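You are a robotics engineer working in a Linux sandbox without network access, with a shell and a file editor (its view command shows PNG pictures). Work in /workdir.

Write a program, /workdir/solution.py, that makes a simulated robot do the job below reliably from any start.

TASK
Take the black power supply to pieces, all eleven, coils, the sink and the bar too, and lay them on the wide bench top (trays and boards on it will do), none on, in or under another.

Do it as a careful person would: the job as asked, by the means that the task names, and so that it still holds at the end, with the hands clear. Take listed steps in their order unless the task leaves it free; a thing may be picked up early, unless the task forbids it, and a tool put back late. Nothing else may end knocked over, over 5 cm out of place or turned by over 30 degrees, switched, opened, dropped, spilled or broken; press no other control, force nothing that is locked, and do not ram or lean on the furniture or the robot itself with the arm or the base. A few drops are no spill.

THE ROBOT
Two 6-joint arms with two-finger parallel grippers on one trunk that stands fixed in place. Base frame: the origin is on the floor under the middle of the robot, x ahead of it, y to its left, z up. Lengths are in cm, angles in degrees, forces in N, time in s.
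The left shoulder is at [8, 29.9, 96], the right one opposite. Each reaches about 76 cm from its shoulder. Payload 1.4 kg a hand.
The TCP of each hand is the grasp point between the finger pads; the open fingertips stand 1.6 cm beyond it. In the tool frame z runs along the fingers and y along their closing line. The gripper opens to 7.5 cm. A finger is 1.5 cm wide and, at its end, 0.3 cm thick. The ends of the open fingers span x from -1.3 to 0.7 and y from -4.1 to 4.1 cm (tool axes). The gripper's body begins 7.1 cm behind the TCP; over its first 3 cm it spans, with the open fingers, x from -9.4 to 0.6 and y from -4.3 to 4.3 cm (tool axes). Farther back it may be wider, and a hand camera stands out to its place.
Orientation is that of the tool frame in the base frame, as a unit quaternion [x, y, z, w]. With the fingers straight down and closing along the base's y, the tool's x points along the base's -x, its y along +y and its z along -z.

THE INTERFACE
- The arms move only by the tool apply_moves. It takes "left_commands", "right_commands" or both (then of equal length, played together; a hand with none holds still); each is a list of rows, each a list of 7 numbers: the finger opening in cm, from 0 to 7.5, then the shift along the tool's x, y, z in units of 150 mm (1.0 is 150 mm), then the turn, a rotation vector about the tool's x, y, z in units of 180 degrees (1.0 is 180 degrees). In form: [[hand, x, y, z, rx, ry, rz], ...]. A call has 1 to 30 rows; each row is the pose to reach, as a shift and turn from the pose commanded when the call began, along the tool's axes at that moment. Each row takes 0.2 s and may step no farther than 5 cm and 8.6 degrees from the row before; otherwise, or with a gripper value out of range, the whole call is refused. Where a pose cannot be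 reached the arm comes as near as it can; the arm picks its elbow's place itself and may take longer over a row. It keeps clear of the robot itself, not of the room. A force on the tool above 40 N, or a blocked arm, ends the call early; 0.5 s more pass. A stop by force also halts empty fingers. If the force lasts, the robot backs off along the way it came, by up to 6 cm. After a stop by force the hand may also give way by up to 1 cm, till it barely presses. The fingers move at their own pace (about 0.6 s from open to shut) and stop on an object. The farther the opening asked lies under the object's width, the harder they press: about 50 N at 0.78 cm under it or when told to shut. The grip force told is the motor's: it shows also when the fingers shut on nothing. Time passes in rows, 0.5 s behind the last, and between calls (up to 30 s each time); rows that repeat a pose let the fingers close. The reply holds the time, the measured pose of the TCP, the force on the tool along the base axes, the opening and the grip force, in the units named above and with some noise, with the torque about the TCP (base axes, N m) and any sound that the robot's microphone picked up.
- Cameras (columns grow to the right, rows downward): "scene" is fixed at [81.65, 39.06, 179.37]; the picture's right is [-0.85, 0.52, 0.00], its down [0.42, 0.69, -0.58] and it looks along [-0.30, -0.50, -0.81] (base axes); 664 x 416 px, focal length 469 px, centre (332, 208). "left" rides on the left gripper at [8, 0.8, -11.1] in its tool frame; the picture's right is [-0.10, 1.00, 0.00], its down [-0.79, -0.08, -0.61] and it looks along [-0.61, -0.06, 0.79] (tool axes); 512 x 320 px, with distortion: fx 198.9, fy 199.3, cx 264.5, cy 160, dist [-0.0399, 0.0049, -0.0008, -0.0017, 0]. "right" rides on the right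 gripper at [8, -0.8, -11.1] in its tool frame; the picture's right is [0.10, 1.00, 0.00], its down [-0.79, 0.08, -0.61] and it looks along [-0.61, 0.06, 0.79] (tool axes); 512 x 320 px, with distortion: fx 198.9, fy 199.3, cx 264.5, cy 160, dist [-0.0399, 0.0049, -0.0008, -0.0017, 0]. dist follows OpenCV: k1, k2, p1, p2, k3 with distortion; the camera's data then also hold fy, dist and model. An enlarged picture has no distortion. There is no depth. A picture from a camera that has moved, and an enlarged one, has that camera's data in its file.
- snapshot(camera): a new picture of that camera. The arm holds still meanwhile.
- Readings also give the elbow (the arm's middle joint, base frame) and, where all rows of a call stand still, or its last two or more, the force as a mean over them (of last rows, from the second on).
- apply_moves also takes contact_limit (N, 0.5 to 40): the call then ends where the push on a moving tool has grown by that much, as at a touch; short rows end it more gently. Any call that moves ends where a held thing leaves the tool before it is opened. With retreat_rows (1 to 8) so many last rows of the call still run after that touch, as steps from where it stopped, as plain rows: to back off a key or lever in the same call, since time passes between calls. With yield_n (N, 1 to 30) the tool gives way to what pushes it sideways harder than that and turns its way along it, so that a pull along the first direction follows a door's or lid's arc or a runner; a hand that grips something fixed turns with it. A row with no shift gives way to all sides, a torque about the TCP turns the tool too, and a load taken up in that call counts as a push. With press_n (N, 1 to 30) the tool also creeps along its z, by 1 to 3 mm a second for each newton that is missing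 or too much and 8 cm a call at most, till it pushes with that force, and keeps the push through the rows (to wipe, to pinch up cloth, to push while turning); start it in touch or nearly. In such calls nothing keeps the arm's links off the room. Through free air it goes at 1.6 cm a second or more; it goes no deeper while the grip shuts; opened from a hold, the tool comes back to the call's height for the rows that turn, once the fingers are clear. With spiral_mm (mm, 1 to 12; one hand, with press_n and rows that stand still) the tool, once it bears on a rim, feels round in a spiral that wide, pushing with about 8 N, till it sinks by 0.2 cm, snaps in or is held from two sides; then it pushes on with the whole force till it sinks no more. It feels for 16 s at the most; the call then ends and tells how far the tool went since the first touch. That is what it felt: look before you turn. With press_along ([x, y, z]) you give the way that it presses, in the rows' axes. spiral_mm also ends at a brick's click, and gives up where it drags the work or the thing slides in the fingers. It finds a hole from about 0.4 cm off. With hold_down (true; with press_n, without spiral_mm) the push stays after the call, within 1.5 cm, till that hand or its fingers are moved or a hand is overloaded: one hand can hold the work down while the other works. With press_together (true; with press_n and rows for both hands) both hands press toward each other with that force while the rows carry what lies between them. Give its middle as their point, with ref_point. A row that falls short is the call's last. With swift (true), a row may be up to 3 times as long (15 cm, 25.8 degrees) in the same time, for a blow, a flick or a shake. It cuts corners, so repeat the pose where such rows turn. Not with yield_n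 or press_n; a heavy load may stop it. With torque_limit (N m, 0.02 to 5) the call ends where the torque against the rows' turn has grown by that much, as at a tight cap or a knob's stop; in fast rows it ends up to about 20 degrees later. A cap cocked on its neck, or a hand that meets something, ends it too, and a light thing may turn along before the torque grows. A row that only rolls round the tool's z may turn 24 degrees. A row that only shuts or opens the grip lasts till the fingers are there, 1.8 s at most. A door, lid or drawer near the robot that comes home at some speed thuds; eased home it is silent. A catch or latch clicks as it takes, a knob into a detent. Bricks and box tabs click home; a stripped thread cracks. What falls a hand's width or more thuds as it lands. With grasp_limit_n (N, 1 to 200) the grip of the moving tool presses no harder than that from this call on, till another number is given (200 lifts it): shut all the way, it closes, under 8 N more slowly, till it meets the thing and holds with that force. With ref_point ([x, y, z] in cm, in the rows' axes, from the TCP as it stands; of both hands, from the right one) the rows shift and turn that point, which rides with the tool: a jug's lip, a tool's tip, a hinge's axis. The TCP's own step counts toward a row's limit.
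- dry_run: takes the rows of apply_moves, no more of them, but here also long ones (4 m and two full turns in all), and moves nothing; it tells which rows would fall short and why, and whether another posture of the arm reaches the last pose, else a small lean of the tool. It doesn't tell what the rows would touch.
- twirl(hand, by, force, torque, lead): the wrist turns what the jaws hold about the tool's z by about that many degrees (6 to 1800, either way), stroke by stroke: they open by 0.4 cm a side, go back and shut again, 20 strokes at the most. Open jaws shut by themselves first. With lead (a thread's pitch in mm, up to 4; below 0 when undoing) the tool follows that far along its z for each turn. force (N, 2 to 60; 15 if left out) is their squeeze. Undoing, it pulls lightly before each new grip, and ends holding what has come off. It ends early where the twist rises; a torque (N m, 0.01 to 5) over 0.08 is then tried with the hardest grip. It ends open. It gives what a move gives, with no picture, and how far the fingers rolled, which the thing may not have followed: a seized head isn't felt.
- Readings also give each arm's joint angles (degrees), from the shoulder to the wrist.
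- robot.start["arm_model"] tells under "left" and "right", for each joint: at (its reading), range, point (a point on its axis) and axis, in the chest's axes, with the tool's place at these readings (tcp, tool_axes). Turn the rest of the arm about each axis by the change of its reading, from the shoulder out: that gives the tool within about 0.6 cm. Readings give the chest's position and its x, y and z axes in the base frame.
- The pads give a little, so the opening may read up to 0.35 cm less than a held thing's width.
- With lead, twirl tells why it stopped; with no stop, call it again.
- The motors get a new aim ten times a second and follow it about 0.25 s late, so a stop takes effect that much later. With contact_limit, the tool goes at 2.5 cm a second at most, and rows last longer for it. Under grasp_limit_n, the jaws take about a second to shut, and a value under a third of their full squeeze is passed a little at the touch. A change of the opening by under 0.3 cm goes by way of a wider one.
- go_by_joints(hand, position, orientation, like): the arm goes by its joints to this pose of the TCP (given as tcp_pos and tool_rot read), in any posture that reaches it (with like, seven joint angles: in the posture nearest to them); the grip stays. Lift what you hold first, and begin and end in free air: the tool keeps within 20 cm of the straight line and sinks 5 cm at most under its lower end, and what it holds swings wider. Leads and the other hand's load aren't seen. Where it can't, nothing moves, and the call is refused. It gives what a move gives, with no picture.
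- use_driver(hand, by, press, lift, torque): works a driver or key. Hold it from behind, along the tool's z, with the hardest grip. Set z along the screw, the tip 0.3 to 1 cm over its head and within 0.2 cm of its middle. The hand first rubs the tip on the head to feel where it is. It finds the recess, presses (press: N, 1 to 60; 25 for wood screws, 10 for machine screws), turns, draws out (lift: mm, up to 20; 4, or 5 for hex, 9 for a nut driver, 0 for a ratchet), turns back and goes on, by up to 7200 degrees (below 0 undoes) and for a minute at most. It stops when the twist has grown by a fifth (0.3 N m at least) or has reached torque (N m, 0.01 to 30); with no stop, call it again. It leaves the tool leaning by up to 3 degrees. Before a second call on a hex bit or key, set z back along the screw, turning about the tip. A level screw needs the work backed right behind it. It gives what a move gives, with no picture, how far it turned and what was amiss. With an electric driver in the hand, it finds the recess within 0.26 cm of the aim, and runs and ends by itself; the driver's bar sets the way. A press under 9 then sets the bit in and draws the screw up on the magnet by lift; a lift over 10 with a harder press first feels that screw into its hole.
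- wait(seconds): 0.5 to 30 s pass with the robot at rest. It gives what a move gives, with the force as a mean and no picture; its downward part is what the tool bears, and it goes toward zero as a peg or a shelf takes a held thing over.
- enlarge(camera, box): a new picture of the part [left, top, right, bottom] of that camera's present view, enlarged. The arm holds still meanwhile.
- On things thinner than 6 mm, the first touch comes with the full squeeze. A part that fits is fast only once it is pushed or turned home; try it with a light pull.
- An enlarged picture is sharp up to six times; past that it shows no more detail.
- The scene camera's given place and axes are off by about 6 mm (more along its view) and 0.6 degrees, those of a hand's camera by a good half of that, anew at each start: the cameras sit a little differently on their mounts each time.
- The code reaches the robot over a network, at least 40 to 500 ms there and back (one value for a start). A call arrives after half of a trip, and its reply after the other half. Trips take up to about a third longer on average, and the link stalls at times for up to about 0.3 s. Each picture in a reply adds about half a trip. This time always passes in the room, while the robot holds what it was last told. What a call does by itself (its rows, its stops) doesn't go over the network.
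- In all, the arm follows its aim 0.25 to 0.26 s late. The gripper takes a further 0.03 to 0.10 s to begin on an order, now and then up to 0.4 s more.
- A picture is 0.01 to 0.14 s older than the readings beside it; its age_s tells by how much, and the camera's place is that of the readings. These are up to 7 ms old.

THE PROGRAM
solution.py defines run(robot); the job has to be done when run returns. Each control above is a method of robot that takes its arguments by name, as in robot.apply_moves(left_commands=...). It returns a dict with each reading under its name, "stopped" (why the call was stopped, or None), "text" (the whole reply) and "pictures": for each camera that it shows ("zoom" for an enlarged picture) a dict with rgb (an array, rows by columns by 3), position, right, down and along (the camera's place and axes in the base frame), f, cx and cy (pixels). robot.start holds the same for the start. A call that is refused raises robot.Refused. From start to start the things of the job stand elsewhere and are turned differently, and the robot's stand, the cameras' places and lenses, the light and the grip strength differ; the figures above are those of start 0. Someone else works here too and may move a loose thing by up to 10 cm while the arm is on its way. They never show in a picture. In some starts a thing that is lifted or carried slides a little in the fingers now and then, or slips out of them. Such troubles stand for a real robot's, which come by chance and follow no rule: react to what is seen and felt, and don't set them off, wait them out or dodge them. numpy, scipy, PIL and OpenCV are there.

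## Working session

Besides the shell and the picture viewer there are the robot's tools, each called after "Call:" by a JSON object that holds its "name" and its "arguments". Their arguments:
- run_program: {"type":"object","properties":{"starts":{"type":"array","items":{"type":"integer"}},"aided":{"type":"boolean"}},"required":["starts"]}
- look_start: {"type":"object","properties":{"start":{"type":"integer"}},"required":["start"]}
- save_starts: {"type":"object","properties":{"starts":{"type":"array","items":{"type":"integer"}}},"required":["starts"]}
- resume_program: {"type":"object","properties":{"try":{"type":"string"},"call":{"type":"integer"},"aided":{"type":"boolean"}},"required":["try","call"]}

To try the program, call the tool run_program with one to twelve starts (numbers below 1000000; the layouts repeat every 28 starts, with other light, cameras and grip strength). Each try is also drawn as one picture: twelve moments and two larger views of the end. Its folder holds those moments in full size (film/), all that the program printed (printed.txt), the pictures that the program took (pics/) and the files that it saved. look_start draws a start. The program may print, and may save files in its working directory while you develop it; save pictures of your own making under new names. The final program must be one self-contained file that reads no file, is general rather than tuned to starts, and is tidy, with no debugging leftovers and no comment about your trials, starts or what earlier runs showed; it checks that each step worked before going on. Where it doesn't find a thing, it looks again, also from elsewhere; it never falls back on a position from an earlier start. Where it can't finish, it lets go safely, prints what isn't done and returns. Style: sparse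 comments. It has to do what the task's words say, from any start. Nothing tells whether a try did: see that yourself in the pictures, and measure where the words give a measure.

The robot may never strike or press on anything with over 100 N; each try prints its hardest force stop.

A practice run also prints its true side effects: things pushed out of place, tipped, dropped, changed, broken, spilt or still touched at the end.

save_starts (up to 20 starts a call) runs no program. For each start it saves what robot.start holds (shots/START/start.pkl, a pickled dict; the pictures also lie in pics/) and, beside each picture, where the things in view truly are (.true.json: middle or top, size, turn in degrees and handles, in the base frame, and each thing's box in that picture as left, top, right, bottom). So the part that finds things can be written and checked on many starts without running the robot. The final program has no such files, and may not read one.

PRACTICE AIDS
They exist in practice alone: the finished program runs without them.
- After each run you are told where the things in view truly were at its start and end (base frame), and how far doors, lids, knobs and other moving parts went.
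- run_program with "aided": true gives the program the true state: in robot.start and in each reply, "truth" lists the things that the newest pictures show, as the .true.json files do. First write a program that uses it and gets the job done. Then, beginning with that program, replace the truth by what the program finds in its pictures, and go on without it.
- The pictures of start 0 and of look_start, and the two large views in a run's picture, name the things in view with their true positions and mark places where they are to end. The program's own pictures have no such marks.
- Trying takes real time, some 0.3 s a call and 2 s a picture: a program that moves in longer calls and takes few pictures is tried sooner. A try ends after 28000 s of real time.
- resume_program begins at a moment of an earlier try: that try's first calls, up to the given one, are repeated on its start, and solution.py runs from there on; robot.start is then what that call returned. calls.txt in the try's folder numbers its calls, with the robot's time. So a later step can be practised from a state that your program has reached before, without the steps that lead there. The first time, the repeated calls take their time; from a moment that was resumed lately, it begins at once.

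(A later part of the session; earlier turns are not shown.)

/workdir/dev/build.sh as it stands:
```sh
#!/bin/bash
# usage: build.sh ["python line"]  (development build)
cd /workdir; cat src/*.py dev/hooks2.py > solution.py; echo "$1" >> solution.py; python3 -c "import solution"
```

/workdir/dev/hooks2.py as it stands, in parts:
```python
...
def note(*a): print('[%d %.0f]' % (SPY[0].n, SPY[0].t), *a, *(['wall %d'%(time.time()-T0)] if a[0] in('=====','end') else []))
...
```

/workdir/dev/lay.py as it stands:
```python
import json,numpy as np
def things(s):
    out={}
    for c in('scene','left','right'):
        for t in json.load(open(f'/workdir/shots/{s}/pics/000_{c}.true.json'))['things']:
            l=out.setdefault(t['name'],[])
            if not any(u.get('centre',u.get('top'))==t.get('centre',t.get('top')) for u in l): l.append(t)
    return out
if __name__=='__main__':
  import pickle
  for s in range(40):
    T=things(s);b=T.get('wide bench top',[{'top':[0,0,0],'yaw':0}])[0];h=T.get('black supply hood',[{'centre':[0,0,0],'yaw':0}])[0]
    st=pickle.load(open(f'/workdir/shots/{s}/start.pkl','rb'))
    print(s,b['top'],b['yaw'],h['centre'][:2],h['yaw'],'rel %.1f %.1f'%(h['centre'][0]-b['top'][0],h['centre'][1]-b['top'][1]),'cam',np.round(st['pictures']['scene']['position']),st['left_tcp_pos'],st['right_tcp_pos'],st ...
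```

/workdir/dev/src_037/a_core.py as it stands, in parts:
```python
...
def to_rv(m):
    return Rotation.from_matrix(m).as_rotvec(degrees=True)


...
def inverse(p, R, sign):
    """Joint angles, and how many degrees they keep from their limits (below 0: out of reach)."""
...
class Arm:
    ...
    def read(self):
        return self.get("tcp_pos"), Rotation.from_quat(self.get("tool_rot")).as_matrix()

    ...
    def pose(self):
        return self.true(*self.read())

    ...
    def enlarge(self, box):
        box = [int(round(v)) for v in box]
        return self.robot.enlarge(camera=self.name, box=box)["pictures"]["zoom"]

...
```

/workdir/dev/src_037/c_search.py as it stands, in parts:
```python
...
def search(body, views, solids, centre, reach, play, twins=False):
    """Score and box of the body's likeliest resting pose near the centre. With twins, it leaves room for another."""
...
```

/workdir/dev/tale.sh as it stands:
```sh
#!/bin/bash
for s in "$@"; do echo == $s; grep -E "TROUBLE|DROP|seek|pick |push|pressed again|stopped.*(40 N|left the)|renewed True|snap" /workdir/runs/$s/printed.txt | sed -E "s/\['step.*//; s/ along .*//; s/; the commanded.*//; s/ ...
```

Call:
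{"name": "resume_program", "arguments": {"try": "037_start305", "call": 177, "aided": true}}

```text
start 305: the program crashed; ended at 295 s after 1 calls; force stops 0; side effects: st hood is still touched; picture: runs/038_start305/film.png
truly, at the start (base frame, cm): wide bench top top [60.0, -17.0, 76.0], turned -90.0 degrees; black supply chassis middle [54.0, 8.0, 80.1], turned -100.0 degrees; dusty supply fan middle [49.1, 11.9, 80.2], turned -100.0 degrees; black supply hood middle [54.0, 8.0, 81.4], turned -100.0 degrees; brass hood screw middle [61.0, 11.8, 84.9], turned -100.0 degrees; brass hood screw middle [47.0, 4.1, 84.9], turned -100.0 degrees
truly, at the end (base frame, cm): black supply chassis middle [48.7, 3.5, 80.1], turned -97.0 degrees; supply circuit board middle [50.7, 3.2, 78.7], turned -97.0 degrees; comb heat sink middle [50.2, -0.9, 79.4], turned -97.0 degrees; dusty supply fan middle [43.7, 7.2, 80.2], turned -97.0 degrees; taped choke coil middle [44.4, -1.5, 79.3], turned -97.0 degrees; black supply hood middle [48.6, 3.6, 92.2], turned -98.0 degrees; brass hood screw middle [59.1, 42.4, 77.1], turned 23.0 degrees; brass hood screw middle [53.8, 42.3, 77.1], turned 161.0 degrees; thumb screw middle [74.2, 0.0, 84.9], turned -90.0 degrees; dust brush middle [70.0, 18.0, 76.8], turned -86.0 degrees; supply hood middle [80.0, -5.0, 80.4], turned -90.0 degrees; sponge middle [79.0, 7.0, 77.6]; dead supply board middle [79.5, -5.0, 79.2], turned -90.0 degrees; dead power supply middle [79.5, -5.0, 80.1], turned -90.0 degrees; sleeved loom middle [78.9, 19.5, 76.8]; supply rocker switch middle [82.4, 16.6, 80.6], turned to -11.0 degrees (shut -11.0, open 11.0)
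truly, parts that move: supply rocker switch turns from -11 (shut) to 11 (open) degrees: -11 at the start, -11 to -11 on the way, -11 at the end; supply fan wheel turns from 0 (shut) to 360 (open) degrees: 0 at the start, 0 to 0 on the way, 0 at the end
time: 294.5
left_tcp_pos: [29.01, 38.65, 100.01]
left_tool_rot: [0.008, 0.998, 0.01, 0.06]
left_ft_force: [0.6, 0.2, 0.3]
left_wrist_torque: [0.07, 0.03, 0.0]
left_grip_width: 7.51
left_grip_force: 0.0
left_joint angles: [-18.0, -2.9, 0.0, 102.1, 73.9, 88.9, -18.9]
left_elbow: [6.72, 30.09, 122.33]
right_tcp_pos: [48.54, 3.02, 97.29]
right_tool_rot: [0.058, 0.924, -0.045, 0.376]
right_ft_force: [-0.7, -0.4, -3.6]
right_wrist_torque: [-0.02, 0.01, 0.0]
right_grip_width: 3.16
right_grip_force: 57.3
right_joint angles: [45.5, 43.7, 0.0, 51.7, 55.6, 125.5, 43.3]
right_elbow: [19.92, -15.62, 115.2]
right joints allow a turn about the tool's z of: [70.0, -160.0]
chest position: [-0.0, 0.01, 96.01]
chest axes: [[1.0, 0.0, 0.0], [0.0, 1.0, 0.0], [0.0, 0.0, 1.0]]
Traceback (most recent call last):
  File "solution.py", line 5, in run
    print(r["time"], [(t.get("name"), t.get("middle"), t.get("turn")) for t in r.get("truth", []) if "black" in str(t.get("name"))])
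          ~^^^^^^^^
KeyError: 'time'
```

```bash
cd /workdir; cat > solution.py <<'E'
def run(robot):
    print(robot.start["text"][400:1500])
    for k in range(4):
        r = robot.enlarge(camera="scene", box=[200, 140, 560, 380])
        print([t for t in r.get("truth", []) if "black supply hood" in str(t)])
    robot.snapshot(camera="right")
    robot.wait(seconds=2)
    robot.enlarge(camera="scene", box=[200, 140, 560, 380])
E
```

```text
(no output)
```

Call:
{"name": "resume_program", "arguments": {"try": "037_start305", "call": 178, "aided": true}}

```text
start 305: the program ran to its end; ended at 304 s after 7 calls; force stops 0; side effects: st hood on the floor; picture: runs/039_start305/film.png
truly, at the start (base frame, cm): wide bench top top [60.0, -17.0, 76.0], turned -90.0 degrees; black supply chassis middle [54.0, 8.0, 80.1], turned -100.0 degrees; dusty supply fan middle [49.1, 11.9, 80.2], turned -100.0 degrees; black supply hood middle [54.0, 8.0, 81.4], turned -100.0 degrees; brass hood screw middle [61.0, 11.8, 84.9], turned -100.0 degrees; brass hood screw middle [47.0, 4.1, 84.9], turned -100.0 degrees
truly, at the end (base frame, cm): wide bench top top [60.0, -17.0, 76.0], turned -90.0 degrees; black supply chassis middle [48.7, 3.5, 80.1], turned -97.0 degrees; supply circuit board middle [50.7, 3.2, 78.7], turned -97.0 degrees; comb heat sink middle [50.2, -0.9, 79.4], turned -97.0 degrees; dusty supply fan middle [43.7, 7.2, 80.2], turned -97.0 degrees; taped choke coil middle [44.8, 0.9, 79.3], turned -97.0 degrees; taped choke coil middle [44.4, -1.5, 79.3], turned -97.0 degrees; leaved steel bar middle [44.6, -0.3, 81.9], turned -97.0 degrees; black supply hood middle [28.1, -46.0, 5.0], turned -110.0 degrees; brass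 hood screw middle [59.1, 42.4, 77.1], turned 23.0 degrees; brass hood screw middle [53.8, 42.3, 77.1], turned 161.0 degrees; thumb screw middle [74.2, 0.0, 84.9], turned -90.0 degrees; supply hood middle [80.0, -5.0, 80.4], turned -90.0 degrees; pliers middle [75.4, -27.8, 76.8], turned -15.0 degrees; dead supply board middle [79.5, -5.0, 79.2], turned -90.0 degrees; dead power supply middle [79.5, -5.0, 80.1], turned -90.0 degrees
[-1.2, -0.2, -0.9]
right_wrist_torque: [-0.02, -0.01, 0.0]
right_grip_width: 0.02
right_grip_force: 44.1
right_joint angles: [27.2, 16.6, 0.0, 91.0, 35.5, 114.8, 26.1]
right_elbow: [14.22, -25.62, 121.4]
right joints allow a turn about the tool's z of: [90.0, -150.0]
chest position: [-0.0, 0.01, 96.01]
chest axes: [[1.0, 0.0, 0.0], [0.0, 1.0, 0.0], [0.0, 0.0, 1.0]]
heard: thud
stopped in row 10 (right hand): the held thing left the tool; the commanded pose is now the measured one
[{'name': 'black supply hood', 'centre': [25.4, -51.2, 5.9], 'size': [15.0, 14.0, 10.3], 'yaw': -69.0, 'tilt': 175, 'foot_top_z': [-0.1, 11.8]}]
[{'name': 'black supply hood', 'centre': [25.3, -46.6, 5.4], 'size': [15.0, 14.0, 10.3], 'yaw': -110.0, 'tilt': 162, 'foot_top_z': [-1.9, 12.7]}]
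[{'name': 'black supply hood', 'centre': [28.1, -46.0, 5.0], 'size': [15.0, 14.0, 10.3], 'yaw': -110.0, 'tilt': 163, 'foot_top_z': [-2.0, 12.0]}]
[{'name': 'black supply hood', 'centre': [28.1, -46.0, 5.0], 'size': [15.0, 14.0, 10.3], 'yaw': -110.0, 'tilt': 163, 'foot_top_z': [-2.0, 12.0]}]
```

View /workdir/runs/037_start309/film.png

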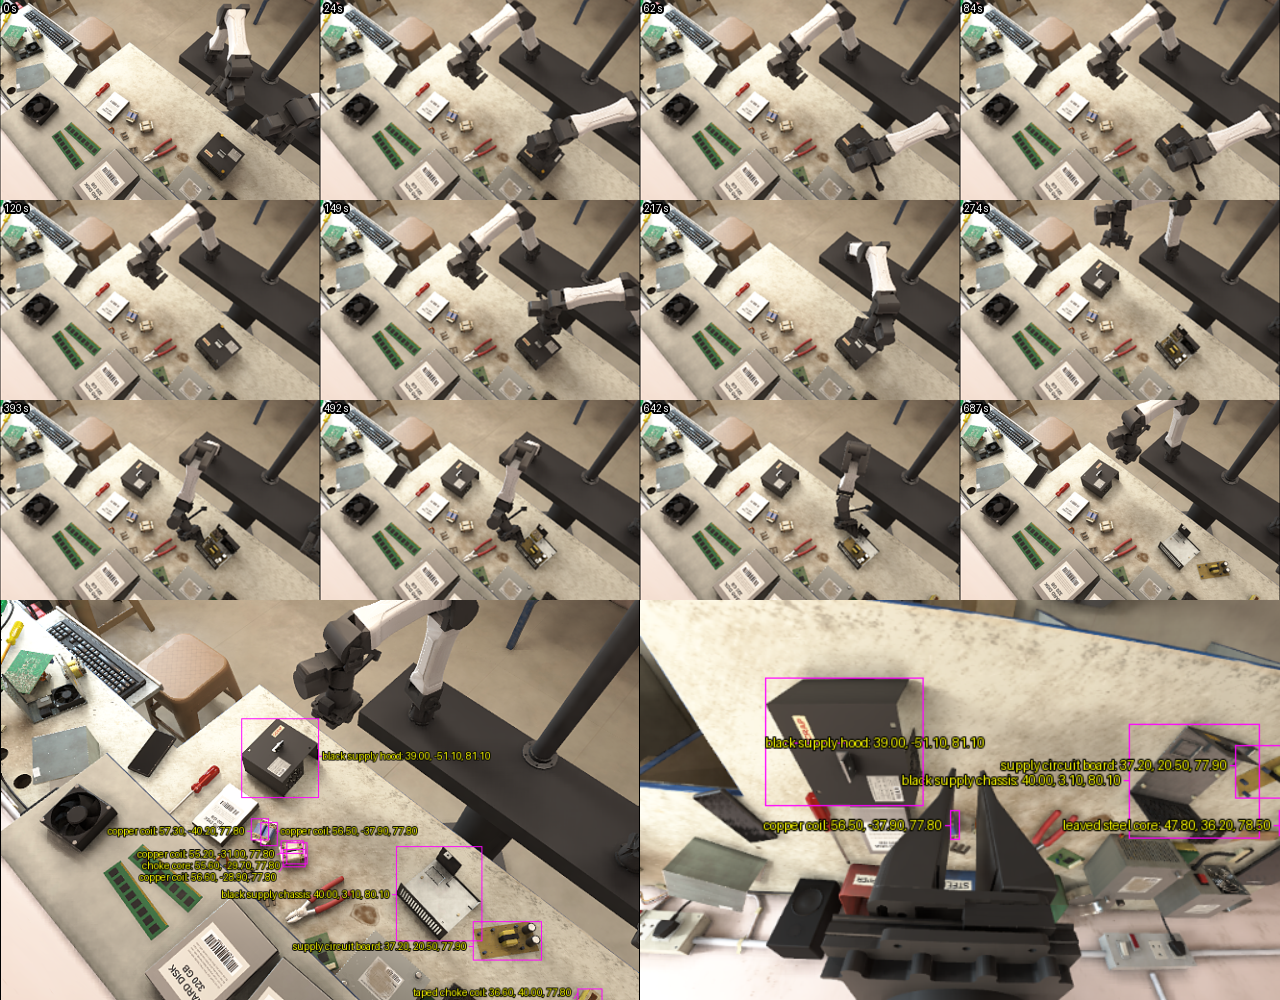

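```bash
cd /workdir; awk '$2>235 && $2<370 {printf "%s %s %s;", $1,$2,substr($4,1,3)}' runs/037_start309/calls.txt; echo; echo; awk '$2<220 {printf "%s %s %s;", $1,$2,substr($4,1,3)}' runs/037_start302/calls.txt; cat dev/hooks2.py | head -80
```

```text
157 235.6 app;158 236.5 app;159 237.5 app;160 238.9 app;161 240.8 app;162 242.8 app;163 244.4 app;164 245.5 app;165 252.0 app;166 252.8 app;167 253.8 app;168 254.7 go_;169 255.7 app;170 257.7 app;171 258.6 go_;172 259.6 app;173 261.7 app;174 261.8 enl;175 264.5 app;176 264.6 enl;177 266.3 app;178 266.4 enl;179 273.7 app;180 273.9 enl;181 276.4 app;182 276.5 enl;183 278.2 app;184 278.3 enl;185 287.8 app;186 287.9 enl;187 290.4 app;188 290.6 enl;189 292.3 app;190 292.4 enl;191 309.9 app;192 310.1 enl;193 312.8 app;194 312.9 enl;195 314.6 app;196 314.8 enl;197 330.9 app;198 331.0 enl;199 333.7 app;200 333.8 enl;201 335.5 app;202 335.7 enl;203 352.7 app;204 352.8 enl;205 355.7 app;206 355.9 enl;207 357.6 app;208 357.7 enl;209 365.2 app;210 368.1 app;211 368.2 enl;

1 2.8 app;2 2.9 enl;3 5.4 app;4 5.5 enl;5 8.0 app;6 8.2 enl;7 10.5 app;8 10.6 enl;9 12.5 app;10 12.6 enl;11 14.4 app;12 14.5 enl;13 16.9 app;14 17.0 enl;15 18.9 app;16 19.0 enl;17 20.5 app;18 20.6 enl;19 23.0 app;20 23.1 enl;21 25.7 app;22 25.8 enl;23 26.8 app;24 27.7 app;25 29.6 app;26 30.5 app;27 31.3 app;28 32.7 app;29 33.7 app;30 34.5 app;31 35.5 app;32 37.7 app;33 38.7 app;34 40.9 app;35 41.8 app;36 42.6 app;37 43.6 app;38 45.7 app;39 46.7 app;40 48.7 app;41 49.5 app;42 50.3 app;43 51.4 app;44 53.5 app;45 54.5 app;46 56.6 app;47 57.4 app;48 58.2 app;49 59.2 app;50 61.2 app;51 62.3 app;52 64.4 app;53 65.2 app;54 66.2 app;55 68.3 app;56 69.3 app;57 71.5 app;58 72.3 app;59 73.4 app;60 75.4 app;61 76.4 app;62 78.6 app;63 79.4 app;64 80.2 app;65 81.2 app;66 83.3 app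;67 84.3 app;68 86.5 app;69 87.3 app;70 88.2 app;71 89.3 app;72 91.5 app;73 92.8 app;74 94.0 app;75 95.0 app;76 97.1 app;77 98.0 app;78 98.8 app;79 99.9 app;80 102.0 app;81 103.2 app;82 104.4 app;83 105.5 app;84 107.5 app;85 108.3 app;86 109.2 app;87 110.2 app;88 112.3 app;89 113.5 app;90 114.8 app;91 115.8 app;92 118.2 app;93 119.2 app;94 121.3 app;95 122.6 app;96 123.8 app;97 124.8 app;98 126.9 app;99 127.8 app;100 128.8 app;101 130.8 app;102 132.1 app;103 133.3 app;104 134.3 app;105 136.3 app;106 137.1 app;107 138.2 app;108 139.2 app;109 140.2 app;110 141.6 app;111 144.7 app;112 146.4 app;113 147.4 app;114 149.9 app;115 150.0 enl;116 150.2 enl;117 153.0 app;118 153.1 enl;119 153.3 enl;120 155.1 app;121 155.2 enl;122 155.5 enl;123 163.0 app;124 163.1 enl;125 163.4 enl;126 166.3 app;127 166.4 enl;128 166.7 enl;129 168.4 app;130 168.5 enl;131 168.7 enl;132 177.3 app;133 177.4 enl;134 178.8 app;135 179.6 app;136 180.4 app;137 181.2 app;138 183.3 app;139 184.2 app;140 185.0 app;141 186.0 app;142 187.0 app;143 188.7 app;144 191.5 app;145 192.5 app;146 193.5 app;147 196.0 app;148 196.1 enl;149 196.4 enl;150 199.3 app;151 199.4 enl;152 199.6 enl;153 201.4 app;154 201.5 enl;155 201.8 enl;156 207.6 app;157 207.7 enl;158 209.0 app;159 209.8 app;160 210.7 app;161 211.5 app;162 213.5 app;163 214.5 app;164 216.7 app;165 217.6 app;

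# ---- development hooks ----
import pickle, traceback, time
T0=time.time();LIMIT=2400
np.set_printoptions(precision=2, suppress=True, linewidth=220)
LOG = []; SPY = [None]
def note(*a): print('[%d %.0f]' % (SPY[0].n, SPY[0].t), *a, *(['wall %d'%(time.time()-T0)] if a[0] in('=====','end') else []))
def keep(a, pic, tag, **kw):
    LOG.append(dict(side=a.name, tag=tag, pic=pic, x=a.belief.x.copy(), P=a.belief.P.copy(), tip=a.tip_seen.copy(), cam=a.camera_pose(pic), n=SPY[0].n, truth=SPY[0].last, **kw))
class Spy:
    def __init__(self, robot):
        self.r=robot;self.start=robot.start;self.Refused=robot.Refused;self.n=0;self.t=0;self.last=robot.start.get('truth')
    def __getattr__(self, k):
        f=getattr(self.r,k)
        def g(**kw):
            self.n+=1
            if time.time()-T0>LIMIT: note('TROUBLE time');raise KeyboardInterrupt
            r=f(**kw);self.t=r.get('time',self.t);self.last=r.get('truth')
            if k not in('enlarge','snapshot'):
                for l in r['text'].split('\n'):
                    if l and not l.startswith(('left_', 'right_', 'time', 'chest', 'left joints', 'right joints','stops so far')): note('>>', l[:200])
            return r
        return g
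_run=run;_step=Job.step;_back=Job.back_off
def snap(job,name):
    st={k:v for k,v in job.__dict__.items() if k not in('left','right')}
    st['past']=[((c.pic,c.R,c.c),b) for c,b in job.past]
    arms={a.name:{k:v for k,v in a.__dict__.items() if k not in('robot','belief','reply','other')} for a in(job.left,job.right)}
    pickle.dump((st['belief'].__dict__,st['bench'].__dict__,{k:v for k,v in st.items() if k not in('belief','bench')},arms),open('state_%d.pkl'%SPY[0].n,'wb'))
def step(self):
    name='prepare' if self.work_pose is None else 'recover' if self.astray else self.todo[0]
    note('=====',name,self.belief.x[42:],list(self.astray) or '');snap(self,name)
    if name==STOP or STOP=='main' and name!='recover' and SPY[0].n>1 and not DR: raise KeyboardInterrupt
    try: _step(self)
    except Trouble as e:
        note('TROUBLE',e,[f.name+':%d'%f.lineno for f in traceback.extract_tb(e.__traceback__)[1:]],'w',self.left.width,self.right.width);snap(self,name)
        if HALT and any(h in str(e) for h in HALT): raise KeyboardInterrupt
        raise
    except Exception: note('Error',traceback.format_exc()[-700:]);raise
Job.step=step
STOP=None;HALT=();RESUME=None
_init=Job.__init__
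def init(self,robot):
    if RESUME: robot.start=robot.wait(seconds=.5)
    _init(self,robot)
    if RESUME:
        import glob,os
        f=RESUME
        if isinstance(f,list):
            import re
            miss=lambda f:abs(robot.start['time']-float(re.search(r'\[%s (\d+)\] ====='%re.search(r'(\d+).pkl',f[0])[1],open(os.path.dirname(f[0])+'/printed.txt').read())[1]))
            f,d=min(f,key=miss);DR.update(d);note('RESUME',f,d)
        b,be,st,arms=pickle.load(open(f,'rb'));st['missing']=dict(st['missing']);st.pop('tried',0)
        self.belief.__dict__.update(b);self.bench.__dict__.update(be);self.__dict__.update(st);self.past=[(Camera(*c),b) for c,b in st.get('past',[])]
        for a in(self.left,self.right): a.__dict__.update(arms[a.name])
Job.__init__=init
def run(robot):
    global T0;T0=time.time();SPY[0]=robot=Spy(robot)
    try: _run(robot)
    except KeyboardInterrupt: pass
    except Exception: print('Error',traceback.format_exc()[-900:])
    finally: pickle.dump(LOG, open('log.pkl', 'wb'))
    note('end');print(' '*2100)
WATCH=None
_play=Arm.play
def play(self,ps,Rs,opening=None,**o):
    if not(WATCH and self.opening==0 and opening is None and self.width>.1): return _play(self,ps,Rs,opening,**o)
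    for i in range(0,len(ps),5):
        s=_play(self,ps[i:i+5],Rs[i:i+5],None,**o);r=self.reply;T=self.robot.snapshot(camera=self.name).get('truth');T=T.get('things',[]) if isinstance(T,dict) else T
        p,R=self.pose()
        note('w',self.width,p,[(np.array(t['centre'])-p,t['yaw'],t['tilt']) for t in T if WATCH in t['name']])
        if s: return s
Arm.play=play
DROPS={};DR={};JOB=[None]
_play2=Arm.play
def play2(self,ps,Rs,opening=None,**o):
    name=self.load
    if not(name in DR and self.opening==0 and opening is None and self.width>.1): return _play2(self,ps,Rs,opening,**o)
    L=np.cumsum(norm(np.diff(np.vstack([self.cmd[0],ps]),axis=0)))
```

```bash
cd /workdir; python3 - <<'E'
import glob,re
for f in sorted(glob.glob('runs/03[456]_*/printed.txt')):
    out=[]
    for l in open(f):
        m=re.search(r'\] (rise more|rise|strokes) (.*)',l)
        if m:
            v=[float(x) for x in m[2].split()]
            out.append('| %d'%(v[2]-v[1]) if m[1]=='strokes' else '%d:%.2f'%tuple(v) if m[1]=='rise' else '+%.2f'%v[0])
    print(f[5:17],' '.join(out))
E
```

```text
034_start212 | 160 960:0.08 1120:1.08 +1.02 | 215 860:0.08 1075:0.15 1290:0.75 +0.73
034_start213 | 110 880:0.09 990:0.12 1100:0.96 +0.85 | 200 1000:0.04 1200:0.77 +0.94
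034_start214 | 110 880:0.15 990:0.15 1100:1.16 +0.70 | 215 860:0.08 1075:0.08 1290:0.73 +0.80
034_start215 | 190 950:0.06 1140:1.04 +0.95 | 215 860:0.04 1075:0.11 1290:0.85 +0.69
034_start216 | 120 960:0.19 1080:0.86 +1.03 | 210 1050:-0.01 1260:0.97 +0.58
034_start217 | 130 910:-0.10 1040:-0.35 1170:0.73 +0.87 | 215 860:0.11 1075:0.17 1290:0.90 +0.98
034_start218 | 120 960:-0.12 1080:0.88 +0.80 | 210 1050:0.07 1260:0.86 +0.71
034_start219 | 180 900:0.17 1080:0.04 1260:0.93 +1.05 | 215 860:0.08 1075:0.05 1290:0.73 +0.69
034_start220 | 140 980:0.17 1120:1.04 +0.87 | 215 860:0.03 1075:0.04 1290:0.85 +0.90
034_start221 | 120 960:0.06 1080:0.10 1200:1.14 +0.71 | 215 860:0.16 1075:0.12 1290:0.92 +0.93
034_start222 | 190 950:0.12 1140:0.98 +1.07 | 215 860:0.05 1075:0.03 1290:0.78 +0.86
034_start223 | 200 1000:0.16 1200:0.83 +1.10 | 215 860:0.04 1075:0.05 1290:0.67 +0.71
035_start224 | 160 960:0.11 1120:1.14 +0.89 | 215 860:0.06 1075:0.02 1290:0.72 +0.82
035_start225 | 160 960:-0.00 1120:0.76 +1.03 | 215 860:0.07 1075:0.02 1290:0.75 +0.82
035_start226 | 190 950:0.08 1140:1.22 +0.86 | 215 860:0.10 1075:0.05 1290:0.75 +0.77
035_start227 | 160 960:0.15 1120:0.95 +0.98 | 215 860:0.04 1075:0.10 1290:0.85 +0.77
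035_start228 | 150 900:0.10 1050:0.11 1200:1.37 +0.74 | 215 860:0.09 1075:0.20 1290:1.06 +0.78
035_start229 | 190 950:0.08 1140:1.00 +0.98 | 215 860:0.11 1075:0.11 1290:0.80 +0.70
035_start230 | 170 1020:0.09 1190:0.87 +1.02 | 215 860:0.08 1075:0.06 1290:0.78 +0.63
035_start231 | 210 1050:0.03 1260:0.94 +0.96 | 215 860:0.13 1075:0.06 1290:0.67 +0.81
035_start232 | 130 910:-0.18 1040:-0.75 1170:-0.39 +0.09 1300:0.22 +1.02 | 215 860:0.13 1075:0.12 1290:1.06 +0.79
035_start233 | 125 875:0.05 1000:0.13 1125:0.96 +1.10 | 215 860:0.08 1075:0.11 1290:1.11 +0.68
035_start234 | 180 900:0.02 1080:0.99 +0.92 | 215 860:0.13 1075:0.08 1290:0.73 +0.78
035_start235 | 200 1000:0.14 1200:1.11 +1.03 | 215 860:0.08 1075:0.14 1290:0.73 +0.66
036_start236 | 160 960:0.07 1120:1.12 +0.89 | 215 860:0.04 1075:0.05 1290:0.84 +0.78
036_start237 | 180 900:0.03 1080:0.04 1260:1.03 +0.75 | 215 860:0.04 1075:0.07 1290:0.63 +0.79
036_start238 | 120 960:0.03 1080:0.15 1200:0.75 +0.75 | 180 900:0.03 1080:0.11 1260:0.90 +0.71
036_start239 | 110 880:0.03 990:0.16 1100:0.89 +1.25 | 190 950:0.11 1140:1.23 +0.93
036_start240 | 160 960:0.12 1120:0.97 +1.01 | 215 860:0.06 1075:0.09 1290:0.59 +0.83
036_start241 | 110 880:0.12 990:0.08 1100:0.99 +0.95 | 200 1000:0.12 1200:1.13 +0.93
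036_start242 | 110 880:0.13 990:0.08 1100:1.01 +1.00 | 215 860:0.04 1075:0.10 1290:0.88 +0.87
036_start243 | 190 950:0.08 1140:0.99 +1.00 | 180 1320:0.15 1500:1.05 +0.94 | 215 860:0.13 1075:0.10 1290:0.72 +0.77
036_start244 | 120 960:0.08 1080:1.12 +0.97 | 210 1050:0.03 1260:0.87 +0.66
036_start245 | 120 960:0.07 1080:1.16 +1.01 | 215 860:0.11 1075:0.07 1290:0.96 +0.61
036_start246 | 120 960:0.16 1080:-0.17 1200:0.35 +1.40 | 215 860:0.15 1075:0.18 1290:1.07 +0.82
036_start247 | 190 950:0.12 1140:1.19 +0.81 | 215 860:0.02 1075:0.15 1290:0.90 +0.68
```

```bash
cd /workdir; ls runs/037_start302/pics | grep png | sed -n 10,40p | tr '\n' ' '; sed -n 80,120p dev/hooks2.py; cat dev/drops.py dev/mk.py
```

```text
017_zoom.png 019_zoom.png 021_zoom.png 024_zoom.png 026_zoom.png 138_zoom.png 139_zoom.png 141_zoom.png 142_zoom.png 145_zoom.png 146_zoom.png 148_zoom.png 149_zoom.png 152_zoom.png 153_zoom.png 155_zoom.png 156_zoom.png 159_zoom.png 175_zoom.png 176_zoom.png 179_zoom.png 180_zoom.png 182_zoom.png 183_zoom.png 185_zoom.png 201_zoom.png 205_zoom.png 207_zoom.png 209_zoom.png 263_zoom.png 266_zoom.png     L=np.cumsum(norm(np.diff(np.vstack([self.cmd[0],ps]),axis=0)))
    if L[-1]<DR[name]: DR[name]-=L[-1];return _play2(self,ps,Rs,opening,**o)
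    k=int(np.argmax(L>=DR.pop(name)))+1
    _play2(self,ps[:k],Rs[:k],None,**o);note('DROP',name,self.pose()[0]);self.grip(self.width+1.3,3);self.grip(0)
    _play2(self,self.cmd[0]+np.outer([.5,1,1.5,2],UP),np.array([self.cmd[1]]*4),None,contact_limit=.5)
    return 'the held thing left the tool'
Arm.play=play2
_init2=Job.__init__
def init2(self,robot):
    T=robot.start.get('truth');T=T.get('things',[]) if isinstance(T,dict) else T or []
    _init2(self,robot);JOB[0]=self
    for t in T:
        if t['name']=='black supply hood': DR.update(DROPS.get(tuple(t['centre'][:2]),{}))
    DR.update(DROPS.get('all',{}))
Job.__init__=init2
_put=Job.put_off
def put(self,name):
    note('TROUBLE put off',name)
    if 'put off' in HALT: raise KeyboardInterrupt
    _put(self,name)
Job.put_off=put
import sys;sys.path.insert(0,'/workdir/dev')
from lay import things
print('DROPS='+repr({tuple(things(s%28)['black supply hood'][0]['centre'][:2]):d for s,d in eval(sys.argv[1]).items()}))
import sys,numpy as np
a=int(sys.argv[1]);r=np.random.default_rng(a)
names=["far screw","near screw","hood","fan","bar","sink","coils","core","board"]
pool=list(r.permutation(names*2+["fan","bar","sink","coils","second coil","far screw"]))
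d={}
for s in range(a,a+12):
    d[s]={}
    while len(d[s])<2 and pool:
        n=next((p for p in pool if p not in d[s]),None)
        if n is None: break
        pool.remove(n);d[s][str(n)]=int(r.integers(2,8) if n=='second coil' else r.integers(5,55) if n=='hood' else r.integers(2,20) if r.random()<.7 else r.integers(20,45))
print(d)
```

```bash
cd /workdir; cat > dev/h_stroke.py <<'E'

_move=Arm.move
def move(self,way,opening=None,**o):
    s=_move(self,way,opening,**o)
    j=JOB[0]
    if self.opening==0 and j.turned['far screw']>600 and not self.load:
        T=self.robot.enlarge(camera='left',box=[200,100,330,220]).get('truth') or []
        T=[(t['name'][6:10],t['centre'],t['yaw'],t['tilt']) for t in T if t['name'] in('brass hood screw','black supply hood')]
        note('m',len(way),'pose-aim',self.pose()[0]-self.aim()[0],to_rv(self.pose()[1]@self.aim()[1].T),'z %.2f'%self.pose()[0][2],'dq',inverse(*self.read(),1)[0]-inverse(*self.cmd,1)[0],'q',np.round(inverse(*self.cmd,1)[0]),T)
    return s
Arm.move=move
E
dev/build.sh "STOP='near screw'"; cat dev/h_stroke.py >> solution.py
```

```text
(no output)
```

Call:
{"name": "run_program", "arguments": {"starts": [302,232,217,246], "aided": true}}

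```text
start 302: the program ran to its end; ended at 132 s after 110 calls; force stops 0; side effects: none; picture: runs/040_start302/film.png
truly, at the start (base frame, cm): wide bench top top [65.0, -12.0, 76.0], turned -90.0 degrees; black supply chassis middle [52.6, 10.7, 80.1], turned -100.0 degrees; dusty supply fan middle [47.7, 14.6, 80.2], turned -100.0 degrees; black supply hood middle [52.6, 10.7, 81.4], turned -100.0 degrees; brass hood screw middle [59.6, 14.5, 84.9], turned -100.0 degrees; brass hood screw middle [45.6, 6.9, 84.9], turned -100.0 degrees
truly, at the end (base frame, cm): wide bench top top [65.0, -12.0, 76.0], turned -90.0 degrees; black supply chassis middle [52.5, 11.0, 80.1], turned -100.0 degrees; dusty supply fan middle [47.6, 14.8, 80.2], turned -100.0 degrees; black supply hood middle [52.5, 11.0, 81.4], turned -100.0 degrees; brass hood screw middle [61.6, 48.7, 77.1], turned 33.0 degrees; brass hood screw middle [45.5, 7.1, 84.9], turned -100.0 degrees; scrap scale tare button middle [75.4, 41.0, 77.9], slid to -0.0 (shut 0.0, open 0.2); scrap scale middle [84.0, 46.5, 76.9], turned -90.0 degrees; start bridge middle [82.5, 33.0, 76.5], turned 0.0 degrees; mended supply connector middle [82.5, 31.0, 76.5], turned 0.0 degrees; dust brush middle [75.0, 23.0, 76.8], turned -86.0 degrees; sleeved loom middle [83.9, 24.6, 76.8]; supply fan wheel middle [89.3, 28.9, 80.3], turned to 0.0 degrees (shut 0.0, open 360.0); supply rocker switch middle [87.4, 21.6, 80.6], turned to -11.0 degrees (shut -11.0, open 11.0); copper coil middle [75.2, -36.0, 77.8], turned -125.0 degrees; choke core middle [75.6, -34.7, 77.8], turned -125.0 degrees
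truly, parts that move: supply rocker switch turns from -11 (shut) to 11 (open) degrees: -11 at the start, -11 to -11 on the way, -11 at the end; scrap scale tare button slides from 0 (shut) to 2 (open) mm: -0 at the start, -0 to -0 on the way, -0 at the end; supply fan wheel turns from 0 (shut) to 360 (open) degrees: 0 at the start, 0 to 0 on the way, 0 at the end
5, 11.0, 81.4], -100.0, 0), ('hood', [59.3, 14.4, 87.3], 13.0, 1), ('hood', [45.5, 7.1, 84.9], -100.0, 0)]
[103 118] rise more 0.734606347322142
[104 120] lay far screw [60.   49.   78.75] turn [ 0. -0. 20.]
[106 127] down [ 0.18 -0.1  -0.  ] [0.5 0.3 0.6] 1.17
[110 132] register far screw 1.76 [0.15 0.   0.  ]
[110 132] ===== near screw [  51.34   10.51 -100.5 ]  wall 220
[110 132] end wall 220

start 232: the program ran to its end; ended at 173 s after 128 calls; force stops 0; side effects: none; picture: runs/040_start232/film.png
truly, at the start (base frame, cm): wide bench top top [60.0, -2.0, 76.0], turned -90.0 degrees; black supply chassis middle [50.9, 13.9, 80.1], turned -40.0 degrees; dusty supply fan middle [45.0, 11.6, 80.2], turned -40.0 degrees; black supply hood middle [50.9, 13.9, 81.4], turned -40.0 degrees; brass hood screw middle [51.0, 21.8, 84.9], turned -40.0 degrees; brass hood screw middle [50.7, 5.9, 84.9], turned -40.0 degrees
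truly, at the end (base frame, cm): wide bench top top [60.0, -2.0, 76.0], turned -90.0 degrees; black supply chassis middle [48.5, 3.3, 80.1], turned -104.0 degrees; black supply hood middle [48.5, 3.3, 81.4], turned -104.0 degrees; brass hood screw middle [52.8, 57.5, 77.1], turned -3.0 degrees; brass hood screw middle [41.2, 0.0, 84.9], turned -104.0 degrees; scrap scale middle [79.0, 56.5, 76.9], turned -90.0 degrees; dust brush middle [70.0, 33.0, 76.8], turned -86.0 degrees; choke core middle [71.5, -34.2, 77.8], turned -70.0 degrees; copper coil middle [71.5, -32.9, 77.8], turned -70.0 degrees; copper coil middle [72.3, -35.2, 77.8], turned -70.0 degrees; sleeved loom middle [78.9, 34.5, 76.8]; copper coil middle [70.2, -26.0, 77.8], turned -125.0 degrees; choke core middle [70.6, -24.7, 77.8], turned -125.0 degrees; supply fan wheel middle [84.3, 38.9, 80.3], turned to 0.0 degrees (shut 0.0, open 360.0); steel yoke middle [74.4, -33.1, 77.8], turned -70.0 degrees; copper coil middle [71.6, -23.9, 77.8], turned -125.0 degrees
truly, parts that move: supply rocker switch turns from -11 (shut) to 11 (open) degrees: -11 at the start, -11 to -11 on the way, -11 at the end; supply fan wheel turns from 0 (shut) to 360 (open) degrees: 0 at the start, 0 to 0 on the way, 0 at the end
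3.3, 81.4], -104.0, 0), ('hood', [55.2, 5.8, 87.6], -62.0, 1), ('hood', [41.2, 0.0, 84.9], -104.0, 0)]
[121 156] rise more 0.9279217023876924
[122 158] lay far screw [50.   59.   79.09] turn [ 0. -0. 60.]
[124 168] down [ 0.19  0.02 -0.02] [-0.1 -0.3 -1.2] 1.15
[128 173] register far screw 1.53 [1.05 0.   0.  ]
[128 173] ===== near screw [  47.4     2.56 -100.11]  wall 289
[128 173] end wall 289

start 217: the program ran to its end; ended at 137 s after 108 calls; force stops 0; side effects: none; picture: runs/040_start217/film.png
truly, at the start (base frame, cm): wide bench top top [60.0, -7.0, 76.0], turned -90.0 degrees; black supply chassis middle [56.0, 15.0, 80.1], turned -103.0 degrees; dusty supply fan middle [51.3, 19.2, 80.2], turned -103.0 degrees; black supply hood middle [56.0, 15.0, 81.4], turned -103.0 degrees; brass hood screw middle [48.8, 11.5, 84.9], turned -103.0 degrees
truly, at the end (base frame, cm): wide bench top top [60.0, -7.0, 76.0], turned -90.0 degrees; black supply chassis middle [48.8, 3.2, 80.1], turned -99.0 degrees; dusty supply fan middle [43.9, 7.1, 80.2], turned -99.0 degrees; black supply hood middle [48.8, 3.2, 81.4], turned -99.0 degrees; brass hood screw middle [56.5, 52.2, 77.1], turned -49.0 degrees; brass hood screw middle [41.9, -0.7, 84.9], turned -99.0 degrees; scrap scale middle [79.0, 51.5, 76.9], turned -90.0 degrees; start bridge middle [77.5, 38.0, 76.5], turned 0.0 degrees; mended supply connector middle [77.5, 36.0, 76.5], turned 0.0 degrees; dust brush middle [70.0, 28.0, 76.8], turned -86.0 degrees; sleeved loom middle [78.9, 29.6, 76.8]; supply fan wheel middle [84.3, 33.9, 80.3], turned to 0.0 degrees (shut 0.0, open 360.0); choke core middle [71.5, -39.2, 77.8], turned -70.0 degrees; copper coil middle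 [70.2, -31.0, 77.8], turned -125.0 degrees; copper coil middle [71.5, -37.9, 77.8], turned -70.0 degrees; choke core middle [70.6, -29.7, 77.8], turned -125.0 degrees
truly, parts that move: supply rocker switch turns from -11 (shut) to 11 (open) degrees: -11 at the start, -11 to -11 on the way, -11 at the end; supply fan wheel turns from 0 (shut) to 360 (open) degrees: 0 at the start, 0 to 0 on the way, 0 at the end; dead supply fan wheel turns from 0 (shut) to 360 (open) degrees: 0 at the start, 0 to 0 on the way, 0 at the end
', [48.8, 3.2, 81.4], -99.0, 0), ('hood', [55.7, 7.1, 87.2], -98.0, 0), ('hood', [41.9, -0.7, 84.9], -99.0, 0)]
[101 122] rise more 0.8427507739485662
[102 123] lay far screw [55.   52.   78.22] turn [-0. -0. 50.]
[104 132] down [0.12 0.12 0.02] [0.5 1.1 1.5] 1.15
[108 137] register far screw 1.70 [0.45 0.15 0.  ]
[108 137] ===== near screw [ 47.85   2.83 -99.28]  wall 227
[108 137] end wall 227

start 246: the program ran to its end; ended at 120 s after 98 calls; force stops 0; side effects: none; picture: runs/040_start246/film.png
truly, at the start (base frame, cm): wide bench top top [65.0, -12.0, 76.0], turned -90.0 degrees; black supply chassis middle [52.6, 10.7, 80.1], turned -100.0 degrees; dusty supply fan middle [47.7, 14.6, 80.2], turned -100.0 degrees; black supply hood middle [52.6, 10.7, 81.4], turned -100.0 degrees; brass hood screw middle [59.6, 14.5, 84.9], turned -100.0 degrees; brass hood screw middle [45.6, 6.9, 84.9], turned -100.0 degrees
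truly, at the end (base frame, cm): wide bench top top [65.0, -12.0, 76.0], turned -90.0 degrees; black supply chassis middle [52.4, 10.8, 80.1], turned -100.0 degrees; dusty supply fan middle [47.5, 14.7, 80.2], turned -100.0 degrees; black supply hood middle [52.4, 10.8, 81.4], turned -100.0 degrees; brass hood screw middle [61.8, 47.8, 77.1], turned -80.0 degrees; brass hood screw middle [45.5, 7.0, 84.9], turned -100.0 degrees; scrap scale middle [84.0, 46.5, 76.9], turned -90.0 degrees; start bridge middle [82.5, 33.0, 76.5], turned 0.0 degrees; mended supply connector middle [82.5, 31.0, 76.5], turned 0.0 degrees; dust brush middle [75.0, 23.0, 76.8], turned -86.0 degrees; sleeved loom middle [83.9, 24.6, 76.8]; supply fan wheel middle [89.3, 28.9, 80.3], turned to 0.0 degrees (shut 0.0, open 360.0); supply rocker switch middle [87.4, 21.6, 80.6], turned to -11.0 degrees (shut -11.0, open 11.0); copper coil middle [75.2, -36.0, 77.8], turned -125.0 degrees; choke core middle [75.6, -34.7, 77.8], turned -125.0 degrees; choke core middle [76.5, -44.2, 77.8], turned -70.0 degrees
truly, parts that move: supply rocker switch turns from -11 (shut) to 11 (open) degrees: -11 at the start, -11 to -11 on the way, -11 at the end; scrap scale tare button slides from 0 (shut) to 2 (open) mm: -0 at the start, -0 to -0 on the way, -0 at the end; supply fan wheel turns from 0 (shut) to 360 (open) degrees: 0 at the start, 0 to 0 on the way, 0 at the end
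, [52.4, 10.8, 81.4], -100.0, 0), ('hood', [59.4, 14.5, 87.4], -100.0, 1), ('hood', [45.5, 7.0, 84.9], -100.0, 0)]
[91 105] rise more 1.2096242965263286
[92 107] lay far screw [60.  48.  78.8] turn [ 0. -0. 20.]
[94 114] down [0.11 0.05 0.07] [-0.4 -0.5  0. ] 1.16
[98 119] register far screw 1.69 [0.6  0.15 0.  ]
[98 119] ===== near screw [  51.21   10.53 -100.62]  wall 198
[98 119] end wall 198
```

```bash
cd /workdir; for s in 302 232 246; do grep -E "\] (m |rise|strokes)" runs/040_start$s/printed.txt | sed -E "s/'hood', //g; s/ +/ /g; s/pose-aim//; s/, \(\[[^(]*\)\]$//" | cut -c1-215 | tail -n +1 | awk 'NR==1||NR>3'; echo; done
```

```text
[20 23] strokes 35 -76.6383705140536 43.361629485946395
[77 94] m 1  [ 0.02 0.33 -1.15] [-0.19 0.87 0.55] z 86.41 dq [-0.49 0.98 0.51 -0.64 -0.48 0.23] q [ 23. 58. 43. 59. 122. 61.] [('supp', [52.5, 10.9, 81.4], -100.0, 0), ([59.4, 14.8, 85.1], 137.0, 0)
[77 94] rise 960.0 -0.44218006924354825
[79 95] m 1  [ 0.04 0.36 -0.08] [-0.26 0.45 0.48] z 86.38 dq [-0.49 0.33 -0.59 0.64 -0.41 0.12] q [ 23. 58. 45. 57. 122. 61.] [('supp', [52.5, 10.9, 81.4], -100.0, 0), ([59.4, 14.8, 85.1], 137.0, 0)
[86 104] m 7  [-0.02 0.34 -0.17] [-0.49 0.13 0.36] z 86.31 dq [-0.48 -0.58 1.38 -0.86 -0.52 0.03] q [ 23. 58. 45. 57. 122. 61.] [('supp', [52.5, 10.9, 81.4], -100.0, 0), ([59.5, 14.8, 85.1], -103.0, 0)
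[88 105] m 1  [-0.25 0.45 -0.97] [-0.16 0.88 0.44] z 86.61 dq [-0.49 -0.32 2.57 -1.45 -0.48 0.1 ] q [ 23. 58. 43. 59. 122. 61.] [('supp', [52.4, 11.0, 81.6], -99.0, 1), ([59.3, 14.9, 85.3], -103.0, 1)
[88 105] rise 1080.0 0.30380879906179814
[90 106] m 1  [-0.22 0.42 -1.75] [0.05 1.46 0.68] z 86.73 dq [-0.48 0.88 1.96 -1.27 -0.45 0.39] q [ 23. 58. 40. 62. 122. 61.] [('supp', [52.3, 11.0, 81.6], -99.0, 1), ([59.2, 14.9, 85.4], -103.0, 1)
[90 106] rise more 0.11764168750757165
[92 108] m 1  [-0.06 0.37 -0.13] [-0.18 0.48 0.61] z 86.35 dq [-0.44 0.11 -0.08 0.49 -0.3 0.31] q [ 23. 58. 45. 57. 122. 61.] [('supp', [52.4, 10.9, 81.4], -99.0, 0), ([59.4, 14.9, 85.1], -102.0, 0)
[99 116] m 7  [0.02 0.09 0.34] [-0.4 -0.7 -0.1] z 86.85 dq [-0.13 -1.49 2.18 -1.61 -0.16 -0.23] q [ 23. 58. 45. 57. 122. 61.] [('supp', [52.5, 11.0, 81.4], -100.0, 0), ([59.5, 14.3, 85.6], 13.0, 0)
[101 117] m 1  [-0.02 0.11 0.29] [-0.29 -0.38 -0.05] z 87.90 dq [-0.14 -1.13 1.54 -0.97 -0.16 -0.17] q [ 23. 58. 42. 60. 122. 61.] [('supp', [52.5, 11.0, 81.4], -100.0, 0), ([59.3, 14.4, 86.6], 13.0, 0)
[101 117] rise 1200.0 1.0492841817891332
[103 118] m 1  [0.04 0.09 0.12] [-0.24 -0.13 -0.09] z 88.63 dq [-0.17 -0.47 0.62 -0.49 -0.24 -0.25] q [ 23. 58. 40. 62. 122. 61.] [('supp', [52.5, 11.0, 81.4], -100.0, 0), ([59.3, 14.4, 87.3], 13.0, 1)
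[103 118] rise more 0.734606347322142

[33 46] strokes 35 -91.04085427527923 38.95914572472078
[86 117] m 1  [ 0.51 1.12 -1.3 ] [1.04 0.05 1.22] z 86.24 dq [-1.05 0.75 1.65 -1.82 0.87 -0.02] q [ 33. 57. 44. 60. 121. 67.] [('supp', [48.6, 3.4, 81.5], -103.0, 0), ([55.7, 6.8, 85.1], -35.0, 0)
[86 117] rise 910.0 -0.7014193489063558
[88 119] m 1  [ 0.58 1.03 -0.3 ] [ 0.92 -0.26 1.17] z 86.14 dq [-0.99 0.72 -0.51 0.04 0.94 -0.03] q [ 33. 57. 47. 57. 121. 67.] [('supp', [48.6, 3.4, 81.4], -103.0, 0), ([55.8, 6.8, 85.1], -35.0, 0)
[95 128] m 7  [0.79 0.75 0.44] [-0.23 -1.48 0.51] z 86.91 dq [-0.97 -1.18 1.61 -2.18 0.47 -0.7 ] q [ 33. 57. 47. 58. 121. 67.] [('supp', [48.4, 3.4, 81.4], -103.0, 0), ([55.6, 6.8, 85.1], 72.0, 0)
[97 129] m 1  [ 0.29 1.01 -1.31] [0.92 0.44 0.75] z 86.26 dq [-0.93 0.38 2.27 -1.97 0.49 -0.34] q [ 33. 57. 44. 60. 121. 67.] [('supp', [48.4, 3.4, 81.4], -103.0, 0), ([55.6, 6.8, 85.1], 72.0, 0)
[97 129] rise 1040.0 -0.6450088252825878
[99 131] m 1  [ 0.34 1. -0.34] [0.84 0.03 0.69] z 86.13 dq [-0.9 -0.04 0.96 -0.68 0.63 -0.43] q [ 33. 57. 47. 58. 121. 67.] [('supp', [48.4, 3.3, 81.4], -103.0, 0), ([55.6, 6.8, 85.1], 72.0, 0)
[106 140] m 7  [0.97 0.41 0.72] [-0.84 -1.82 0.43] z 87.22 dq [-0.86 -0.8 0.27 -1.77 0.14 -0.57] q [ 33. 57. 47. 58. 121. 67.] [('supp', [48.5, 3.3, 81.4], -104.0, 0), ([55.7, 6.7, 85.1], -175.0, 0)
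[108 142] m 1  [ 0.34 0.79 -1.27] [0.59 0.54 0.93] z 86.33 dq [-0.85 1.08 0.78 -1.07 0.23 0.05] q [ 33. 57. 44. 60. 121. 67.] [('supp', [48.5, 3.3, 81.4], -104.0, 0), ([55.7, 6.7, 85.1], -175.0, 0)
[108 142] rise 1170.0 -0.8887586476181042
[110 144] m 1  [ 0.37 0.77 -0.23] [0.42 0.14 0.7 ] z 86.27 dq [-0.84 0.39 -0.2 0.03 0.24 -0.22] q [ 33. 57. 47. 58. 121. 67.] [('supp', [48.5, 3.3, 81.4], -104.0, 0), ([55.7, 6.7, 85.1], -175.0, 0)
[117 153] m 7  [ 0.36 -0.23 0.66] [-1.32 -1.19 -0.25] z 87.19 dq [-0.16 -1.33 1.18 -1.75 -0.57 -0.35] q [ 33. 57. 46. 58. 121. 67.] [('supp', [48.5, 3.3, 81.4], -104.0, 0), ([55.2, 5.7, 85.6], -62.0, 1)
[119 154] m 1  [-0.05 -0.01 -0.04] [-0.26 0.1 -0.24] z 87.59 dq [-0.06 -0.46 0.92 -0.66 -0.33 -0.27] q [ 33. 57. 44. 60. 121. 67.] [('supp', [48.5, 3.3, 81.4], -104.0, 0), ([55.2, 5.7, 86.7], -62.0, 1)
[119 154] rise 1300.0 0.4016233822247557
[121 156] m 1  [-0.02 0.02 -0.01] [-0.31 0.2 -0.22] z 88.52 dq [-0.13 -0.31 0.53 -0.39 -0.44 -0.31] q [ 33. 57. 41. 63. 121. 67.] [('supp', [48.5, 3.3, 81.4], -104.0, 0), ([55.2, 5.8, 87.6], -62.0, 1)
[121 156] rise more 0.9279217023876924

[20 22] strokes 35 -76.89812673306368 43.10187326693632
[78 94] m 1  [-0.16 0.17 -1.05] [-0.21 0.69 0.44] z 86.51 dq [-0.24 0.24 1.71 -1.21 -0.39 0.38] q [ 23. 57. 44. 58. 122. 62.] [('supp', [52.4, 10.8, 81.5], -100.0, 0), ([59.4, 14.7, 85.1], 140.0, 0)
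[78 94] rise 960.0 -0.37567397488827226
[80 95] m 1  [-0.08 0.15 -0.01] [-0.14 0.6 0.32] z 86.45 dq [-0.22 0.49 -1.08 1.21 -0.32 0.24] q [ 23. 57. 47. 56. 122. 62.] [('supp', [52.5, 10.8, 81.4], -100.0, 0), ([59.4, 14.7, 85.1], 140.0, 0)
[87 103] m 7  [0.33 0.15 0.42] [-0.79 -0.97 0.25] z 86.90 dq [-0.39 -0.89 0.87 -1.21 -0.38 -0.05] q [ 23. 57. 47. 56. 122. 62.] [('supp', [52.4, 10.8, 81.4], -100.0, 0), ([59.4, 14.7, 85.1], -100.0, 0)
[89 104] m 1  [-0. 0.09 -0.14] [-0.14 -0.07 0.37] z 87.44 dq [-0.1 -0.15 0.6 -0.39 -0.03 0.34] q [ 23. 57. 44. 58. 122. 62.] [('supp', [52.4, 10.8, 81.4], -100.0, 0), ([59.4, 14.5, 86.1], -100.0, 0)
[89 104] rise 1080.0 0.5369029016639217
[91 105] m 1  [0.04 0.07 0.17] [-0.26 -0.39 0.32] z 88.65 dq [-0.1 -0.55 0.7 -0.47 -0.02 0.27] q [ 23. 58. 41. 61. 122. 62.] [('supp', [52.4, 10.8, 81.4], -100.0, 0), ([59.4, 14.5, 87.4], -100.0, 1)
[91 105] rise more 1.2096242965263286
```

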